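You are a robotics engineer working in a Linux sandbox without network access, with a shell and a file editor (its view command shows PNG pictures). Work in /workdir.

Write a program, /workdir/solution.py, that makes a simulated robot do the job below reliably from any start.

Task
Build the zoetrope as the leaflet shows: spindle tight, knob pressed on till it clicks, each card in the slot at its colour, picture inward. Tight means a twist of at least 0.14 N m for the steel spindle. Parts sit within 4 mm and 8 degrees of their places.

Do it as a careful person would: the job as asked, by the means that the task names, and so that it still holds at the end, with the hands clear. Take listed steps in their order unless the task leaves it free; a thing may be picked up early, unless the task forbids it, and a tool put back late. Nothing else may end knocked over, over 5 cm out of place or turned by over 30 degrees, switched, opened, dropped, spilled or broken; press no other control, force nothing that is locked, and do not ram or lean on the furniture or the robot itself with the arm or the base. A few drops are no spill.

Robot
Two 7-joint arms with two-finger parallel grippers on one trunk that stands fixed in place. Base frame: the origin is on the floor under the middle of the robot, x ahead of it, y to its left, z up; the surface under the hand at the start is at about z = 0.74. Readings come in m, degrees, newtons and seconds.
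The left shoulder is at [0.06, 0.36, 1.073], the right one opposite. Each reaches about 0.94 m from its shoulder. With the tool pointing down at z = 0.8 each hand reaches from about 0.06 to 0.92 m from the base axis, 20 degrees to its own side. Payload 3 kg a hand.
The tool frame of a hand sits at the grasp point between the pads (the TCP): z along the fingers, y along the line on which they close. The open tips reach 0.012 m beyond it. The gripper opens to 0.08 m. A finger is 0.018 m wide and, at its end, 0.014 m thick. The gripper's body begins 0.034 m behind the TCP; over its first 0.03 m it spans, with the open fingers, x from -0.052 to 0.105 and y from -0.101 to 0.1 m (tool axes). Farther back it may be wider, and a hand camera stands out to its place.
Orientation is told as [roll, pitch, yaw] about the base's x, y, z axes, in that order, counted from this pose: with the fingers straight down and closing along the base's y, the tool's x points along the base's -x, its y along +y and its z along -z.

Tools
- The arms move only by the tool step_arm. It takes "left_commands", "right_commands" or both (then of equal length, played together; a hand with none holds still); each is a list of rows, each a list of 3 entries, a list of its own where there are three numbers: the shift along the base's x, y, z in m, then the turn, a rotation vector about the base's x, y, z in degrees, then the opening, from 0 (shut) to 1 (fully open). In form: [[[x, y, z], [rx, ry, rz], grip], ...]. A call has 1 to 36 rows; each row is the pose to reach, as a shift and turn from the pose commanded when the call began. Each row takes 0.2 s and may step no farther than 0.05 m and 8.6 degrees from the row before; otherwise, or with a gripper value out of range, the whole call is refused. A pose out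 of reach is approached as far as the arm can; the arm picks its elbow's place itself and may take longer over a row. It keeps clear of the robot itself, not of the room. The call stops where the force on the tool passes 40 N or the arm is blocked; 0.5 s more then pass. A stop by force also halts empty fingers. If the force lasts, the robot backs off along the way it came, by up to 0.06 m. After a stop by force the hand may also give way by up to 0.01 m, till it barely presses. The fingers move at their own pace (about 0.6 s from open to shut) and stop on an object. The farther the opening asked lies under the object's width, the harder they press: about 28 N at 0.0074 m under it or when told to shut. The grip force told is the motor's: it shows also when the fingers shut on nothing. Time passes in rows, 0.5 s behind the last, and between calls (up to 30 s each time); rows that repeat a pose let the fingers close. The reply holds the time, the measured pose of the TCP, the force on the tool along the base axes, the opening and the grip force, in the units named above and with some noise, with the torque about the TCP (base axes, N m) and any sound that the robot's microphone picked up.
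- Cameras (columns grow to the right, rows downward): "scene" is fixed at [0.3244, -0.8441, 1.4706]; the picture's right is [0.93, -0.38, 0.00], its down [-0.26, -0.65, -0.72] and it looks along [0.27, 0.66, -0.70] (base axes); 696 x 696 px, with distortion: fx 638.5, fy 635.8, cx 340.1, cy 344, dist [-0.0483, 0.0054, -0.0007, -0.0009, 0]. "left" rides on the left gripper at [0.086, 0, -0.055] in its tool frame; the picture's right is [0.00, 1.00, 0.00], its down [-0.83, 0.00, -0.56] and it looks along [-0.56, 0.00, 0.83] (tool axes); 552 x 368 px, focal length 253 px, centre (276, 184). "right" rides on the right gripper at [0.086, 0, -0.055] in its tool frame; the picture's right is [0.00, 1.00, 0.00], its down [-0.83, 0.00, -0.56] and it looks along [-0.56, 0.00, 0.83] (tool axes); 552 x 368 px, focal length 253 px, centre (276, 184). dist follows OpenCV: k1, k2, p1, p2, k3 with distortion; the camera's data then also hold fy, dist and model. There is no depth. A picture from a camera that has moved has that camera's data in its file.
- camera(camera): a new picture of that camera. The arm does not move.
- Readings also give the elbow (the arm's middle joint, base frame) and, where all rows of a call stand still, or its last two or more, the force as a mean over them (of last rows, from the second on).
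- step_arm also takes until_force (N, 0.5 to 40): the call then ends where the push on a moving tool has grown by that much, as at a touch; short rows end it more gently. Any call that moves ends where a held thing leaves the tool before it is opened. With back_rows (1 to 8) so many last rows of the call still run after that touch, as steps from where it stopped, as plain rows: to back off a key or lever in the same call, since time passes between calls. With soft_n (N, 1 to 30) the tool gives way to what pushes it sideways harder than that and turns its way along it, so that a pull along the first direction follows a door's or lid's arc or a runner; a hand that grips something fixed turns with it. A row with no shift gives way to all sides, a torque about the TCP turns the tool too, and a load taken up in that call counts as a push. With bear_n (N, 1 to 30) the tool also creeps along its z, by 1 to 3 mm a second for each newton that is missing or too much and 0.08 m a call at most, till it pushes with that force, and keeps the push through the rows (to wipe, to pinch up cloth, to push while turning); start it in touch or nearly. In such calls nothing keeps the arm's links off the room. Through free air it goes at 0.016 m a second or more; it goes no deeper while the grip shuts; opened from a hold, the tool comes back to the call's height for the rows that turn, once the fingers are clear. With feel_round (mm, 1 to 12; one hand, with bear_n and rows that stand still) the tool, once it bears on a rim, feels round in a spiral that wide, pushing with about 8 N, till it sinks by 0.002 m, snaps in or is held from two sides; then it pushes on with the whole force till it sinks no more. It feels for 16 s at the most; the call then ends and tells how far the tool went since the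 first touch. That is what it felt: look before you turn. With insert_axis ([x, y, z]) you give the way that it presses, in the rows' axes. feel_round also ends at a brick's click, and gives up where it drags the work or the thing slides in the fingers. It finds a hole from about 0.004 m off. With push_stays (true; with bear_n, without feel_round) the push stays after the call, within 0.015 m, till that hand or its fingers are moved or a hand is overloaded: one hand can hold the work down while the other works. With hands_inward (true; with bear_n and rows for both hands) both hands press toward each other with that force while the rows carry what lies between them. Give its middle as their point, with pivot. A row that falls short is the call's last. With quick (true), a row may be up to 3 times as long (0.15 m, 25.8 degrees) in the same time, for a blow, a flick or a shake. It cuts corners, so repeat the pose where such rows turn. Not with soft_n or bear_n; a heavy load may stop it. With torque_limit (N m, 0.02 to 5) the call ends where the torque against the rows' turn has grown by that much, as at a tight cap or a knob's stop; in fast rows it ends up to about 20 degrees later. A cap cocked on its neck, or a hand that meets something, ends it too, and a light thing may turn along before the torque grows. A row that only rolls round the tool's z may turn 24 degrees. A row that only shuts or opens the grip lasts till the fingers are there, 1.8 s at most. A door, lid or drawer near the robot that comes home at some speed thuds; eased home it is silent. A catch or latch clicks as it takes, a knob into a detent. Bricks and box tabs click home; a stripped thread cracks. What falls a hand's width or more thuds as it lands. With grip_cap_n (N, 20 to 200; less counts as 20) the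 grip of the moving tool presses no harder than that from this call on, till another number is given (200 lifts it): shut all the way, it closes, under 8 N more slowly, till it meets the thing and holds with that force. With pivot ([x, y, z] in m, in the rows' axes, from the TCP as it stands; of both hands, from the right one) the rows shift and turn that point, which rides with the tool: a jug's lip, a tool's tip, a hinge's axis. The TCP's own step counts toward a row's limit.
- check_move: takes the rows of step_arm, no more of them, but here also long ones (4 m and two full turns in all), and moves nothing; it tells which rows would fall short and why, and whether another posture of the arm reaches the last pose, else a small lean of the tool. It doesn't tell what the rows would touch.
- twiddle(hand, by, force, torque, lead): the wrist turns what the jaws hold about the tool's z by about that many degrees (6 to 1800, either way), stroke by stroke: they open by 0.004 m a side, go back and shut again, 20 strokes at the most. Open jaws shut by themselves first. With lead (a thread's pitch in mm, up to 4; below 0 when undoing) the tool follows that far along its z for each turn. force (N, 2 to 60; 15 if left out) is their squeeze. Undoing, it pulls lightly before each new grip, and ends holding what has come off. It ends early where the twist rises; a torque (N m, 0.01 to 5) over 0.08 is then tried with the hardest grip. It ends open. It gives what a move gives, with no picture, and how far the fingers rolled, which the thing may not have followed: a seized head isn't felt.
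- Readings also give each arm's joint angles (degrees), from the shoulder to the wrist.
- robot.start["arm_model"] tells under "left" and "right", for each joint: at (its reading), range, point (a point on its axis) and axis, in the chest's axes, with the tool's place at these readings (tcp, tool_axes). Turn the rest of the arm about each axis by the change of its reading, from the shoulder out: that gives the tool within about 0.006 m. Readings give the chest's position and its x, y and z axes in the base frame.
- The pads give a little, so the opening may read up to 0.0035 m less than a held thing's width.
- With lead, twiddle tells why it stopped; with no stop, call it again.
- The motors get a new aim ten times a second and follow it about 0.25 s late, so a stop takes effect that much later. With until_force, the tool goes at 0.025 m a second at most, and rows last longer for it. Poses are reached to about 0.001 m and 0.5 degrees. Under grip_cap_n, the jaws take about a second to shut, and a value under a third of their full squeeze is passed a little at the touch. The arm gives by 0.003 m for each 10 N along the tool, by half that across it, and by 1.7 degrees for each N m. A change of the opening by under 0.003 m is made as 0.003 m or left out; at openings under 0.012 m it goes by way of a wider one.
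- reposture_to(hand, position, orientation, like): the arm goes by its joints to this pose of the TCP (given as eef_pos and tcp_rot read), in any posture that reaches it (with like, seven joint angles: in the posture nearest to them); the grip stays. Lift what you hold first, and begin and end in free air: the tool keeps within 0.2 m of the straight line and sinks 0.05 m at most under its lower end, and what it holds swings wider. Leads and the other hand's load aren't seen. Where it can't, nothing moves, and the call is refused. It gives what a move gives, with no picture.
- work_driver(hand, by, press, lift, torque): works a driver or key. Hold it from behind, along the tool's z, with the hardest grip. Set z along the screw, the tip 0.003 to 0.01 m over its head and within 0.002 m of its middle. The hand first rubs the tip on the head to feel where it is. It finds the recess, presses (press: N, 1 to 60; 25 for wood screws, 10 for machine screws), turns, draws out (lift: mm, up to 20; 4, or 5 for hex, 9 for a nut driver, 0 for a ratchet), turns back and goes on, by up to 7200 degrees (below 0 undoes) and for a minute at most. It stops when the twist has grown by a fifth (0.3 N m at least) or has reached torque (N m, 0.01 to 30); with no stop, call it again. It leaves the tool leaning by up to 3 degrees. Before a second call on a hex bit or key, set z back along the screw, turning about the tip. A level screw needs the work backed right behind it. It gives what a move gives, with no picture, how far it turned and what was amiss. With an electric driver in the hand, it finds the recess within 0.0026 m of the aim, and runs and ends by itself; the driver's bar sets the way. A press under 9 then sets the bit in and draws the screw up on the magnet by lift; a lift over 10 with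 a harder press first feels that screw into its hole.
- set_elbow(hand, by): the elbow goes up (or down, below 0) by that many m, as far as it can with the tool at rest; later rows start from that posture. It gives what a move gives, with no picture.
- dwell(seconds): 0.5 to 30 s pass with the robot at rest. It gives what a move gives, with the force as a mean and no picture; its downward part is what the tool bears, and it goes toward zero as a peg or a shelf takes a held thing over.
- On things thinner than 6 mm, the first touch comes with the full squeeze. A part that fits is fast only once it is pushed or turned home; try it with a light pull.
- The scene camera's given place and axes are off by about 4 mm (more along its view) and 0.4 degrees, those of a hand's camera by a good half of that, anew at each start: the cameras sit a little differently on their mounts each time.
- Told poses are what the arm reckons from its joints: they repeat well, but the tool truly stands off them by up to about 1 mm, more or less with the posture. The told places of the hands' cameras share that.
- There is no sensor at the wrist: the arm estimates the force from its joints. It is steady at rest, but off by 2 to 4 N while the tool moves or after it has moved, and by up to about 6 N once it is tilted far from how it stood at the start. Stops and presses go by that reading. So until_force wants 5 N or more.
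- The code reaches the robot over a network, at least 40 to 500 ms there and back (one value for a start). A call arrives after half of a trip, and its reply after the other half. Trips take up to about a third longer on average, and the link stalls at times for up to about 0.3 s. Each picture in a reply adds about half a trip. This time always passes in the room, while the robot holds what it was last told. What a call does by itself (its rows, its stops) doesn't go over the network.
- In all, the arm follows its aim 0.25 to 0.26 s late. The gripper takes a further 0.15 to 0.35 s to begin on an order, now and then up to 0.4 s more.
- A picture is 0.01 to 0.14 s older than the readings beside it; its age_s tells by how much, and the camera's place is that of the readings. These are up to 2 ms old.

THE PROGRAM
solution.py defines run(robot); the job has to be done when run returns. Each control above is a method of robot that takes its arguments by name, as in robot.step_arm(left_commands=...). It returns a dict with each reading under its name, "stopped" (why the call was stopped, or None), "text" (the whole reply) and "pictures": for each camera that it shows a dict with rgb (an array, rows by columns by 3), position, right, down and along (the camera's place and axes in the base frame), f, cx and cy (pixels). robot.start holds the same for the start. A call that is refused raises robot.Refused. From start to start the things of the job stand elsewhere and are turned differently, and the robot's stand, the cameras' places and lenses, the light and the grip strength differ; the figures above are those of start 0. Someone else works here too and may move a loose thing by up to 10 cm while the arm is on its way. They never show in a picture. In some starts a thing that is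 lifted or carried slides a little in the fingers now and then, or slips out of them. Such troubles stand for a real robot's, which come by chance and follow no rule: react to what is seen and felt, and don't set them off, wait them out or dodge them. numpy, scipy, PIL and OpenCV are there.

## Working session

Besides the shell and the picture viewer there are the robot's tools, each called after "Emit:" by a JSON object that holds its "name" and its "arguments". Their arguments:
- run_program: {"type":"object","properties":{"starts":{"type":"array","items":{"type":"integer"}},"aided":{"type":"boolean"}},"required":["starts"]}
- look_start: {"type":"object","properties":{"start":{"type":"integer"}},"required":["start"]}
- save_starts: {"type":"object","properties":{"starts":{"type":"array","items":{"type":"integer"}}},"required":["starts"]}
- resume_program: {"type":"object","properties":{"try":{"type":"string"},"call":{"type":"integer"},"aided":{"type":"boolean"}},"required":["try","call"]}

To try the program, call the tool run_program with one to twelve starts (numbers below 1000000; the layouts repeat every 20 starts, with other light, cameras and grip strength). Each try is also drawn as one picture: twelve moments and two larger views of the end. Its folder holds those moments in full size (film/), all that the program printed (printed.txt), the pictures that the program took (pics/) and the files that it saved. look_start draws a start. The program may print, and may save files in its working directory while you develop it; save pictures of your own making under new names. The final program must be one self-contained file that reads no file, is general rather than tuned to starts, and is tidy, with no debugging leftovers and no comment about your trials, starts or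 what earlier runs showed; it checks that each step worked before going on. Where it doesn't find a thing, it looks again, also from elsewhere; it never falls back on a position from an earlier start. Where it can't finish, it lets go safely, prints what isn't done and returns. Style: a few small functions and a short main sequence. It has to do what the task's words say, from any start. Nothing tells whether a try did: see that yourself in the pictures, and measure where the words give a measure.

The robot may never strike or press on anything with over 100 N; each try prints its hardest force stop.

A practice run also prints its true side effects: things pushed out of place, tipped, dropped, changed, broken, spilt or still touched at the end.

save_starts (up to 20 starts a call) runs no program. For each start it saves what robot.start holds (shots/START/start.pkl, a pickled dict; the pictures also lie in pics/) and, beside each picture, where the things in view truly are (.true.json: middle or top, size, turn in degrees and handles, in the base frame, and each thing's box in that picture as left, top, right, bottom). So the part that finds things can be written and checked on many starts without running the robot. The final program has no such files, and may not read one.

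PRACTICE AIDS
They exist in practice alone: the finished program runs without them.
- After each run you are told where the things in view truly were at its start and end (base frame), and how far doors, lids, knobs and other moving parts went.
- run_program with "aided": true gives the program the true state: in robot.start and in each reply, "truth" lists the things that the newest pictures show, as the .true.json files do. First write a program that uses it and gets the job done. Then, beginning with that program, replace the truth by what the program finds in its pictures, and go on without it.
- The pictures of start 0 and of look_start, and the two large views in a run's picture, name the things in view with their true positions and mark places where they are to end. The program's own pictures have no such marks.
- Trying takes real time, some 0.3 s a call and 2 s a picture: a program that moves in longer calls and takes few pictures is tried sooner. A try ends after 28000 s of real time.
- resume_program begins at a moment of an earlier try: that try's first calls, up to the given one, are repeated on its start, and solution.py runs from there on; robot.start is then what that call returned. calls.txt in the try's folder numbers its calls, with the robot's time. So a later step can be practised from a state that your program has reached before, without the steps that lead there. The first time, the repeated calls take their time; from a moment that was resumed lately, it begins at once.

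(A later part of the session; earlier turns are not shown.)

```bash
cd /workdir; ls; ls sol dev runs | head -100; wc -l sol/*
```

```text
__pycache__
dev
pics
runs
shots
sol
solution.py
start0
v
dev:
base.py
cal0.py
cal1.py
chk1.py
e1.py
e10.py
e11.py
e12.py
e13.py
e2.py
e3.py
e4.py
e5.py
e6.py
e7.py
e8.py
e9.py
hook0.py
hook1.py
lay.py
lg.sh
mk.sh
mk2.sh
mk3.sh
off.py
old_10_arm.py
prof.py
sheet.py
t1.py
t10.py
t2.py
t3.py
t4.py
t5.py
t6.py
t7.py
t8.py
t9.py
vis0.py

runs:
002_start4
003_start0
004_start0
005_start19
006_start19
007_start19
008_start19
009_start19
010_start19
011_start19
012_start19
013_start19
014_start19
015_start19
016_start19
017_start19
018_start1
018_start18
018_start3
018_start4
018_start5
019_start8

sol:
00_head.py
10_arm.py
20_view.py
30_shapes.py
40_find.py
50_bench.py
60_hands.py
70_steps.py
90_main.py
   28 sol/00_head.py
  128 sol/10_arm.py
   58 sol/20_view.py
  177 sol/30_shapes.py
  165 sol/40_find.py
  161 sol/50_bench.py
  187 sol/60_hands.py
  192 sol/70_steps.py
   38 sol/90_main.py
 1134 total
```

```bash
cd /workdir; cat sol/00_head.py sol/10_arm.py sol/20_view.py
```

```text
"""Builds the zoetrope: spindle, brass ring, dish, knob, then the twelve cards.

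Every part is found and measured with the hands' cameras, by fitting its outline to the pictures.
Lengths are in metres and angles in degrees; a tool's orientation is (yaw, pitch, roll).
"""
from collections import namedtuple

import cv2
import numpy as np
from scipy.optimize import least_squares, linear_sum_assignment
from scipy.spatial.transform import Rotation

UP = np.array([0.0, 0.0, 1.0])
TABLE, BOARD, RACK_TOP = 0.74, 0.758, 0.83  # heights of the table, the boards and the racked cards
SEATS = {"spindle": 0.781, "ring": 0.793, "dish": 0.798, "knob": 0.838, "card": 0.887}  # origins' heights when built
SPINDLE_TIP, THREAD, PITCH, SLOT_RING = 0.84, 0.0085, 0.00125, 0.079
COLOURS = {  # in the leaflet's order, which is the dots' order clockwise; as L, a, b
    "red": (48, 59, 34), "orange": (64, 33, 57), "yellow": (82, -5, 73), "green": (51, -42, 30),
    "teal": (55, -29, -10), "blue": (40, 18, -53), "purple": (43, 39, -43), "pink": (74, 36, -5),
    "brown": (38, 15, 23), "grey": (61, -1, -3), "white": (89, 0, 0), "black": (23, 0, -2)}
TONES = np.array(list(COLOURS.values()), float)
CAMERA = np.array([0.0856, 0.0, -0.0546])  # in the tool frame
SIGHT = np.array([-0.5619, 0.0, 0.8272])
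FINGER = [(0.0005, 0.0105), (0.014, 0.0105), (0.017, -0.008), (0.028, -0.028), (0.028, -0.045), (0.0005, -0.045)]


class Mishap(Exception):
    """A step did not go as it should; it may be tried again."""


def frame(yaw, pitch=0.0, roll=0.0):
    """Tool axes (columns) for the given angles; a pitch over 0 raises the camera's side."""
    turn = Rotation.from_euler("ZYX", [yaw, pitch, roll], degrees=True)
    return turn.as_matrix() @ np.diag([-1.0, 1.0, -1.0])


def heading(vector):
    return np.degrees(np.arctan2(vector[1], vector[0]))


def wrapped(angle, middle=0.0):
    return middle + (angle - middle + 180) % 360 - 180


class Arm:
    """One arm: tracks its commanded pose, its camera's mount and what it holds."""

    def __init__(self, robot, side):
        self.robot, self.side, self.queue = robot, side, []
        self.sign = 1 if side == "right" else -1
        self.shoulder = np.array([0.06, -0.36 * self.sign, 1.073])
        self.mount, self.shifts, self.held = np.zeros(6), [], None
        self.read(robot.start)
        self.pos, self.rot, self.gap = self.tcp, self.axes, self.width
        self.ang = np.array(robot.start[side + "_tcp_rot"][::-1], float)

    def read(self, reply):
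        get = lambda name: np.array(reply[f"{self.side}_{name}"], float)
        self.reply, self.width = reply, float(get("width"))
        self.tcp, self.axes = get("eef_pos"), frame(*get("tcp_rot")[::-1])
        self.force, self.torque = get("contact_force"), get("ft_torque")

    def easy_yaw(self, pos):
        """The yaw at which the wrist is in the middle of its range; it turns 160 degrees either way."""
        return heading(pos - self.shoulder) + 45 * self.sign

    def reach(self, pos):
        return np.linalg.norm((pos - self.shoulder)[:2])

    def plan(self, pos=None, ang=None, gap=None, step=0.045, turn=8.3, hold=0):
        """Queue a straight leg that speeds up and slows down over two rows."""
        pos0, ang0, gap0 = self.queue[-1] if self.queue else (self.pos, self.ang, self.gap)
        pos = pos0 if pos is None else np.array(pos, float)
        ang = ang0 if ang is None else np.r_[ang, 0.0, 0.0][:3]
        gap = gap0 if gap is None else gap
        length = max(np.linalg.norm(pos - pos0) / step, np.linalg.norm(ang - ang0) / turn)
        for count in range(1, 999):
            share = np.minimum(np.minimum(np.arange(count), np.arange(count)[::-1]) + 1.0, 3.0)
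            if length * share.max() <= share.sum():
                break
        for s in np.r_[np.cumsum(share) / share.sum(), np.ones(hold)]:
            self.queue.append((pos0 + s * (pos - pos0), ang0 + s * (ang - ang0), gap))
        return self

    def play(self, **options):
        """Send the queued rows. Tells whether they ended at a touch; any other stop is a mishap."""
        queue, self.queue = self.queue, []
        while queue:
            count = 1
            while count < min(36, len(queue)) and np.linalg.norm(queue[count][1] - self.ang) < 175:
                count += 1
            part, queue, start = queue[:count], queue[count:], self.pos
            rows = [[list(pos - self.pos),
                     list(Rotation.from_matrix(frame(*ang) @ self.rot.T).as_rotvec(degrees=True)),
                     float(np.clip(gap / 0.08, 0, 1))] for pos, ang, gap in part]
            self.read(self.robot.step_arm(**{self.side + "_commands": rows}, **options))
            self.pos, self.ang, self.gap = part[-1]
            self.rot, stopped = frame(*self.ang), self.reply["stopped"]
            if stopped and "row's line" in stopped:
                way = unit(self.pos - start)
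                self.pos = start + way * (way @ (self.tcp - start))
                return True
            if stopped:
                near = [np.linalg.norm(frame(*ang) - self.axes) for _, ang, _ in part]
                self.pos, self.rot, self.ang = self.tcp, self.axes, part[int(np.argmin(near))][1]
                raise Mishap(f"the {self.side} arm {stopped}")
        return False

    def move(self, pos=None, ang=None, gap=None, step=0.045, turn=8.3, hold=0, **options):
        return self.plan(pos, ang, gap, step, turn, hold).play(**options)

    def resync(self):
        """In free air the commanded pose is the measured one, but for the motors' small error."""
        miss, twist = self.tcp - self.pos, Rotation.from_matrix(self.axes @ self.rot.T).as_rotvec()
        self.pos = self.pos + miss * (1.0 if np.linalg.norm(miss) > 0.0013 else 0.3)
        self.rot = Rotation.from_rotvec(twist * (1.0 if np.linalg.norm(twist) > 0.018 else 0.3)).as_matrix() @ self.rot

    def free(self, pos=None, ang=None, gap=None, step=0.045, turn=8.3):
        """A straight move that ends in free air."""
        self.move(pos, ang, gap, step, turn, hold=1)
        self.resync()

    def go(self, pos, ang, gap=None, over=0.92):
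        """Travel: up to a safe height, across and down."""
        ang = np.r_[ang, 0.0, 0.0][:3]
        if np.linalg.norm((pos - self.pos)[:2]) > 0.015 or np.linalg.norm(ang - self.ang) > 15:
            if self.pos[2] < over - 0.005:
                self.plan([*self.pos[:2], over])
            if pos[2] < over - 0.005:
                self.plan([*pos[:2], over], ang, gap)
        self.free(pos, ang, gap)

    def touch(self, pos, force=6.0):
        """Move slowly and straight till the tool meets something; tells whether it did."""
        return self.move(pos, step=0.005, until_force=force)

    def jaws(self, gap, **options):
        self.move(gap=gap, **options)

    def park(self):
        self.go(np.array([0.42, -0.4 * self.sign, 1.02]), [0], over=1.0)

    def look(self):
        return View(self, self.robot.camera(camera=self.side)["pictures"][self.side])

    def look_at(self, point, ang, distance):
        self.go(point - frame(*ang) @ (CAMERA + distance * SIGHT), ang, over=0.86)
        return self.look()

    def take(self, part):
        """Note a part as held: its pose in the tool frame, centred between the pads."""
        self.held = Part(part.shape, (part.pos - self.tcp) @ self.axes * [1, 0, 1], self.axes.T @ part.rot)

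    def carried(self):
        """The held part, in the base frame."""
        return Part(self.held.shape, self.tcp + self.axes @ self.held.pos, self.axes @ self.held.rot)


class View:
    """A picture of a hand's camera, with its pose and without the hand's own fingers."""

    def __init__(self, arm, picture):
        self.arm, self.focal = arm, picture["f"]
        self.middle = np.array([picture["cx"], picture["cy"]]) - 0.5
        arm.shifts.append(picture["position"] - arm.tcp - arm.axes @ CAMERA)
        self.told = np.array(picture["position"], float)
        self.axes = Rotation.from_matrix(np.array([picture[key] for key in ("right", "down", "along")]).T).as_matrix()
        self.lab = cv2.cvtColor(np.float32(picture["rgb"]) / 255, cv2.COLOR_RGB2Lab)
        self.clear, self.fields, self.mount = np.ones(self.lab.shape[:2], np.float32), {}, None
        for side in (-1, 1):
            corners = [[x, side * (arm.width / 2 + y), z] for x in (-0.009, 0.009) for y, z in FINGER]
            pixels = self.project(arm.tcp + np.array(corners) @ arm.axes.T)
            cv2.fillConvexPoly(self.clear, cv2.convexHull(np.int32(pixels.round())), 0)
        self.clear = cv2.erode(self.clear, np.ones((5, 5)), borderValue=0)

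    @property
    def eye(self):
        """The camera's place, with its mount's error and its offset from the tool's readings taken out."""
        if self.mount is not self.arm.mount:
            self.mount = self.arm.mount
            self.place = self.told - np.mean(self.arm.shifts[:12], axis=0) + self.axes @ self.mount[:3]
            self.rot = self.axes @ Rotation.from_rotvec(self.mount[3:]).as_matrix()
        return self.place

    def project(self, points):
        local = (points - self.eye) @ self.rot
        return self.focal * local[..., :2] / np.maximum(local[..., 2:], 0.001) + self.middle

    def normals(self, points, tangents):
        """Unit normals, in the picture, of the curves through the points."""
        along = self.project(points + 0.0001 * tangents) - self.project(points)
        return unit(along[..., ::-1] * [1, -1])

    def grain(self, blur):
        """The direction of the edge at each pixel, as a double angle, as long as it is distinct."""
        if blur not in self.fields:
            smooth = cv2.GaussianBlur(self.lab, (0, 0), blur)
            dy, dx = np.gradient(smooth, axis=(0, 1))
            xx, yy, xy = (dx * dx).sum(2), (dy * dy).sum(2), (dx * dy).sum(2)
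            weight = self.clear / (xx + yy + 3 * np.median(xx + yy) + 0.5 / blur ** 2)
            self.fields[blur] = np.dstack([(xx - yy) * weight, 2 * xy * weight])
        return self.fields[blur]


def unit(vectors):
    return vectors / np.maximum(np.linalg.norm(vectors, axis=-1, keepdims=True), 1e-12)


def sample(image, pixels):
    """Values of an image at an array of pixel places; zero outside it."""
    flat = np.float32(pixels).reshape(-1, 2)
    rows = np.resize(flat, (len(flat) // 1024 + 1, 1024, 2))
    values = cv2.remap(image, rows, None, cv2.INTER_LINEAR).reshape(rows.shape[0] * 1024, -1)
    return values[:len(flat)].reshape(pixels.shape[:-1] + image.shape[2:])
```

```bash
cd /workdir; cat sol/30_shapes.py sol/40_find.py
```

```text
def circle(radius, height, middle=(0.0, 0.0)):
    """Points and tangents of a level circle."""
    angle = np.linspace(0, 2 * np.pi, int(np.clip(radius * 3000, 8, 96)), endpoint=False)
    cos, sin = np.cos(angle), np.sin(angle)
    return np.c_[middle[0] + radius * cos, middle[1] + radius * sin, height + 0 * cos, -sin, cos, 0 * cos]


def line(start, end):
    """Points and tangents of a straight edge."""
    start, end = np.array(start, float), np.array(end, float)
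    count = int(np.linalg.norm(end - start) / 0.002) + 1
    share = (np.arange(count)[:, None] + 0.5) / count
    return np.c_[start + share * (end - start), np.tile(unit(end - start), (count, 1))]


def slot_side(index):
    """From the dish's middle toward the dot and slot of a colour, in the dish's frame."""
    angle = np.radians(-30.0 * index)
    return np.array([np.cos(angle), np.sin(angle), 0.0])


class Turned:
    """A turned part: its profile as (radius, height) in mm from the bottom up, and further rims."""

    def __init__(self, name, width, profile, rims=()):
        self.name, self.width = name, width
        self.profile, self.rims = np.array(profile) / 1000, np.array(rims) / 1000
        self.radius = self.profile[:, 0].max()

    def outline(self, eye):
        """The edges that show from the eye, in the part's own frame."""
        radius, height = self.profile.T
        faces = unit(np.diff(self.profile, axis=0)[:, ::-1] * [1, -1])
        reach, side = np.hypot(*eye[:2]), np.arctan2(eye[1], eye[0])
        edges = [circle(*rim) for rim in self.rims]
        for k in range(1, len(radius) - 1):
            rim = circle(radius[k], height[k])
            sight = np.c_[rim[:, :2] @ eye[:2] / radius[k] - radius[k], eye[2] - rim[:, 2]]
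            sharp = faces[k - 1] @ faces[k] < 0.6
            edges.append(rim[sharp | ((sight @ faces[k - 1] > 0) != (sight @ faces[k] > 0))])
        for k in np.flatnonzero(faces[:, 0] > 0.01):
            cos = (radius[k] - faces[k, 1] / faces[k, 0] * (eye[2] - height[k])) / (reach + 1e-9)
            for angle in side + np.arccos(cos) * np.array([-1, 1]) if abs(cos) < 1 else ():
                edges.append(line(*[[r * np.cos(angle), r * np.sin(angle), z] for r, z in self.profile[k:k + 2]]))
        edges = np.vstack(edges)
        ray = edges[:, None, :3] + unit(eye - edges[:, :3])[:, None] * np.geomspace(0.001, 0.13, 40)[:, None]
        wall = np.interp(ray[..., 2], height + 1e-7 * np.arange(len(height)), radius)
        return edges[(np.hypot(ray[..., 0], ray[..., 1]) > wall - 0.0003).all(1)]

    def hull(self):
        """Points all over the part."""
        sides = np.vstack([line([*a, 0], [*b, 0]) for a, b in zip(self.profile, self.profile[1:])])
        return np.vstack([circle(r, z)[::2, :3] for r, z in sides[::2, :2]])


class Dish:
    """The dish, told by its twelve dots and the top of its hub; its origin is under its middle."""
    name, width, radius = "dish", 0.03, 0.088

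    def outline(self, eye):
        return np.vstack([circle(0.01, 0.0055, 0.056 * slot_side(k)) for k in range(12)] + [circle(0.015, 0.0295)])

    def hull(self):
        return np.vstack([circle(r, z)[:, :3] for r, z in [(0.088, 0.018), (0.076, 0.018), (0.015, 0.03)]])


class Card:
    """A card: its origin is in its top edge, y runs along that edge and the picture faces -x."""
    name, width, radius = "card", 0.002, 0.018

    def outline(self, eye):
        face = 0.001 * np.sign(eye[0])
        edges = [line([x, -0.018, 0], [x, 0.018, 0]) for x in (-face, face)]
        for y in (-0.018, 0.018):
            shown = (-face, face) if eye[1] / y > 1 else (face,)
            edges += [line([x, y, -0.07], [x, y, 0]) for x in shown] + [line([-face, y, 0], [face, y, 0])]
        return np.vstack(edges)

    def hull(self):
        return self.outline(np.array([-1.0, 0.0, 0.0]))[::2, :3]


FOOT = Turned("foot", 0.04, [(0, 4.5), (65, 4.5), (65, 12), (20, 24.4), (20, 34), (0, 34)], [(4.1, 34)])
SPINDLE = Turned("spindle", 0.008, [(0, -16.5), (3.9, -16.5), (3.9, -6.3), (14.1, -6.3), (14.1, 6.3), (3.9, 6.3),
                                    (3.9, 58.4), (0, 58.4)])
RING = Turned("ring", 0.024, [(0, -5), (11, -5), (12, -4), (12, 4), (11, 5), (0, 5)],
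              [(4.5, -5), (4.5, 5), (11, -5), (11, 5)])
KNOB = Turned("knob", 0.024, [(0, -9), (10.2, -9), (11.9, -7.2), (11.9, 2.6), (9.4, 8.4), (0, 8.4)],
              [(4.2, -9), (10.2, -9)])
DISH, CARD = Dish(), Card()


class Part:
    """A shape at a pose, with how well the pictures bear it out (0 to 1)."""

    def __init__(self, shape, pos, rot=np.eye(3), score=0.0):
        self.shape, self.pos, self.rot, self.score = shape, np.array(pos, float), rot, score
        self.axis = rot[:, 2]

    def at(self, local):
        return self.pos + np.asarray(local) @ self.rot.T

    def outline(self, view):
        edges = self.shape.outline((view.eye - self.pos) @ self.rot)
        return self.at(edges[:, :3]), edges[:, 3:] @ self.rot.T


def grid(span, step):
    steps = np.arange(-round(span / step), round(span / step) + 1) * step
    return np.stack(np.meshgrid(steps, steps, [0.0], indexing="ij"), -1).reshape(-1, 3)


def scan(part, views, shifts, blur=1.5):
    """The part at that one of the shifts where the pictures' edges agree best with its outline."""
    total, seen, count = np.zeros(len(shifts)), 1e-6, 0
    for view in views:
        points, tangents = part.outline(view)
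        nx, ny = view.normals(points, tangents).T
        lengths = np.linalg.norm(np.cross(tangents, unit(points - view.eye)), axis=1)
        pixels = view.project(points + shifts[:, None])
        total += (sample(view.grain(blur), pixels) * np.c_[nx * nx - ny * ny, 2 * nx * ny]).sum(2) @ lengths
        seen += sample(view.clear, pixels) @ lengths
        count = max(count, lengths.sum())
    scores = total / (seen + 0.25 * count)
    return Part(part.shape, part.pos + shifts[scores.argmax()], part.rot, scores.max())


def nearest_edges(view, points, tangents, reach):
    """For outline points: the picture's best edge across each, its normal and its weight."""
    pixels, normals = view.project(points), view.normals(points, tangents)
    steps = np.arange(-reach - 1.5, reach + 1.6, 0.5)
    across = pixels[:, None] + steps[:, None] * normals[:, None]
    tones = sum(sample(view.lab, across + side * normals[:, None, ::-1] * [1, -1]) for side in (-1, 0, 1)) / 3
    slope = np.linalg.norm(tones[:, 4:] - tones[:, :-4], axis=2)
    tops = (slope[:, 1:-1] >= slope[:, :-2]) & (slope[:, 1:-1] > slope[:, 2:])
    merit = tops * np.sqrt(slope[:, 1:-1]) * np.exp(-(steps[3:-3] / reach) ** 2)
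    pick = merit.argmax(1) + 1
    low, top, high = (slope[np.arange(len(pick)), pick + k] for k in (-1, 0, 1))
    offset = steps[pick + 2] + np.clip(0.25 * (high - low) / np.maximum(2 * top - low - high, 1e-6), -1, 1)
    weight = (merit.max(1) > 0) * np.minimum(top / 12, 1) * (sample(view.clear, pixels) > 0.99)
    return pixels + offset[:, None] * normals, normals, weight


def fit(part, views, spread, axes=np.eye(3), calibrate=None, reaches=(6, 4, 3, 2, 2)):
    """Bring the part's outline onto the edges in the pictures.

    spread tells how far it may shift and turn along the axes; with calibrate, that arm's camera
    mount is fitted too.
    """
    spread = np.r_[spread[:3], np.radians(spread[3:]), [0.003] * 3, [0.008] * 3]
    free = np.flatnonzero(spread[:12 if calibrate else 6])

    def posed(values):
        change = np.zeros(12)
        change[free] = values * spread[free]
        if calibrate:
            calibrate.mount = change[6:]
        turn = Rotation.from_rotvec(axes @ change[3:6]).as_matrix()
        return Part(part.shape, part.pos + axes @ change[:3], turn @ part.rot)

    def misses(values):
        moved = posed(values)
        rows = [((view.project(moved.at(local)) - pixels) * normals).sum(1) * weight
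                for view, local, pixels, normals, weight in matches]
        rows = np.concatenate(rows) / (0.25 * reach)
        return np.r_[np.sign(rows) * np.sqrt(np.log1p(rows ** 2)), values]

    values = np.zeros(len(free))
    for reach in reaches:
        now, matches = posed(values), []
        for view in views:
            points, tangents = now.outline(view)
            matches.append((view, (points - now.pos) @ now.rot, *nearest_edges(view, points, tangents, reach)))
        values = least_squares(misses, values, method="lm", xtol=1e-4, ftol=1e-4).x
    return scan(posed(values), views, grid(0, 1), blur=1.0)


def turned(yaw, tilt=0.0):
    """A part's axes: its own axis tilted from the vertical toward the heading yaw."""
    return Rotation.from_euler("ZY", [yaw, tilt], degrees=True).as_matrix()


def area(xs, ys, height, step):
    return np.stack(np.meshgrid(np.arange(*xs, step), np.arange(*ys, step), [height]), -1).reshape(-1, 3)


def apart(a, b):
    """Distance on the level."""
    return np.linalg.norm((a - b)[..., :2], axis=-1)


def blurred(image, sigma):
    return cv2.GaussianBlur(np.float32(image), (0, 0), sigma)


def redness(view, sigma=2):
    return blurred(view.lab[..., 1] / (view.lab[..., 0] + 20), sigma)


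def yellowness(view, sigma=2):
    return blurred((view.lab[..., 2] - 0.5 * abs(view.lab[..., 1])) / (view.lab[..., 0] + 20), sigma)


def glitter(view):
    """High where edges of all directions meet on something small and colourless."""
    grain = view.grain(1.0)
    mixed = blurred(np.linalg.norm(grain, axis=2), 5) - np.linalg.norm(blurred(grain, 5), axis=2)
    mixed *= blurred(np.hypot(view.lab[..., 1], view.lab[..., 2]) < 16, 4)
    return mixed - blurred(mixed, 25)


def from_above(views, measure, points, rank=0.5):
    """A measure of the pictures at points in space, at that rank among the views that see each."""
    values = []
    for view in views:
        pixels = view.project(points)
        values.append(np.where(sample(view.clear, pixels) > 0.99, sample(measure(view), pixels), np.inf))
    values = np.sort(values, axis=0)
    chosen = np.int32(np.maximum(np.isfinite(values).sum(0) - 1, 0) * rank)
    return np.nan_to_num(np.take_along_axis(values, chosen[None], 0)[0], posinf=0.0)


def facing(views, point, count=3):
    """The nearest views that show a point; the nearest of all, if none does."""
    views = sorted(views, key=lambda view: np.linalg.norm(view.eye - point))
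    seeing = [view for view in views if sample(view.clear, view.project(point + grid(0.01, 0.01))).mean() > 0.6]
    return seeing[:count] or views[:1]


def ranked(parts):
    return sorted(parts, key=lambda part: -part.score)


def standing(part):
    return abs(part.axis[2]) > 0.9


def refit(part, views):
    """Fit a part at rest, keeping what its rest settles."""
    if not standing(part):
        return fit(part, views, [0.004, 0.004, 0.0007, 8, 8, 8])
    if part.shape is CARD:
        return fit(part, views, [0.003, 0.003, 0, 0, 1, 2], part.rot)
    return fit(part, views, [0.004, 0.004, 0, 0, 0, 4 * (part.shape is DISH)])


def follow(part, views, span=0.006):
    """The part as the pictures show it now, if it is within a span of where it was."""
    return refit(scan(part, views, grid(span, 0.001)), views)


def rests(shape):
    """The ways a small part can come to rest: the height of its origin and its axes."""
    if shape is SPINDLE:
        lying = [(TABLE + 0.015, 101), (TABLE + 0.015, 78), (BOARD + 0.015, 101)]
        return [(BOARD + 0.007, turned(0))] + [(z, turned(yaw, tilt)) for z, tilt in lying for yaw in range(0, 360, 12)]
    flat = [(0.005, turned(0))] if shape is RING else [(0.009, turned(0)), (0.009, turned(0, 180))]
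    on_edge = [(0.012, turned(yaw, 90)) for yaw in range(0, 180, 15)]
    return [(level + z, rot) for level in (TABLE, BOARD) for z, rot in flat + on_edge]


def spot_small(shape, views, points, others, count=6):
    """Finds of the spindle, ring or knob among the points and off the other parts, the best first."""
    values = from_above(views, {SPINDLE: glitter, RING: yellowness, KNOB: redness}[shape], points)
    for other in others:
        values[apart(points, other.pos) < other.shape.radius + 0.003 + abs(other.pos[2] - BOARD) / 2] = 0
    finds, highest = [], values.max()
    while len(finds) < count and values.max() > 0.4 * highest:
        spot, value = points[values.argmax()], values.max()
        values[apart(points, spot) < 0.02] = 0
        near = facing(views, spot)
        trials = ranked(scan(Part(shape, [*spot[:2], z], rot), near, grid(0.012, 0.002), 2.0) for z, rot in rests(shape))
        finds.append(ranked(refit(trial, near) for trial in trials[:4])[0])
        if shape is not SPINDLE:
            finds[-1].score *= min(1.0, value / 0.5) ** 2
    return ranked(finds)


def spot_foot(views, points):
    red = from_above(views, lambda view: redness(view, 12), points)
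    foot = Part(FOOT, [*points[red.argmax()][:2], TABLE])
    views = facing(views, foot.pos)
    return follow(scan(foot, views, grid(0.051, 0.003), 2.5), views, 0.003)


def spot_dish(views, points, level):
    """The dish on a level: the place and turn at which its ring of dots shows their colours."""
    ring = np.array([0.056 * slot_side(k / 6) for k in range(72)])
    places = np.c_[points[:, :2], np.full(len(points), level + 0.0055)][:, None] + ring
    tones, weights = 0.0, 1e-6
    for view in views:
        pixels = view.project(places)
        clear = sample(view.clear, pixels)[..., None]
        tones, weights = tones + clear * sample(view.lab, pixels), weights + clear
    tones = (tones / weights)[:, (np.arange(72)[:, None] + 6 * np.arange(12)) % 72]
    tones -= tones.mean(2, keepdims=True)
    match = np.einsum("pykc,kc->py", tones, TONES - TONES.mean(0)) / (np.sqrt((tones ** 2).sum((2, 3))) + 50)
    place, turn = np.unravel_index(match.argmax(), match.shape)
    dish = Part(DISH, [*points[place][:2], level], turned(-5.0 * turn))
    return follow(dish, facing(views, dish.pos))


def spot_wood(views, points):
    """The points that lie on the wooden boards."""
    values = from_above(views, lambda view: yellowness(view, 0.7), points, rank=0.0)
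    return points[values > np.percentile(values, [30, 95]).mean()]


def spot_cards(views, tiles):
    """The cards that stand among the tiles, the best first."""
    wood = lambda view: cv2.dilate(yellowness(view), np.ones((25, 25)))
    trials, cards = [], []
    for tile in tiles[from_above(views, wood, tiles - (RACK_TOP - BOARD) * UP) > 0.15]:
        near = facing(views, tile)
        trials.append(ranked(scan(Part(CARD, tile, turned(yaw)), near, grid(0.021, 0.003))
                             for yaw in range(-60, 61, 10))[0])
    for card in ranked(follow(trial, facing(views, trial.pos), 0.002) for trial in ranked(trials)[:30]):
        if card.score > 0.42 and all(apart(card.pos, other.pos) > 0.04 for other in cards):
            cards.append(card)
    return cards


def card_tone(card, views):
    """A card's colour, freed of the light on it by the white of its picture."""
    tones = []
    for view in facing(views, card.pos - 0.03 * UP):
        patch = lambda *depths: sample(view.lab, view.project(card.at(area((0, 0.001), (-0.012, 0.012), 0, 0.002)[:, None]
                                                                      - np.linspace(*depths, 8)[:, None] * UP))).reshape(-1, 3)
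        colour, white = np.median(patch(0.01, 0.03), axis=0), np.percentile(patch(0.044, 0.06)[:, 0], 75)
        tones.append((colour + [16, 0, 0]) * np.clip(102 / (white + 16), 0.8, 1.5) - [16, 0, 0])
    return np.median(tones, axis=0)


def name_cards(cards, views, colours):
    """Give each of the colours the card that suits it."""
    if not cards:
        return {}
    tones = np.array([card_tone(card, views) for card in cards])
    cost = np.linalg.norm(tones[:, None] - np.array([COLOURS[colour] for colour in colours]), axis=2)
    return {colours[j]: cards[i] for i, j in zip(*linear_sum_assignment(cost ** 2)) if cost[i, j] < 40}
```

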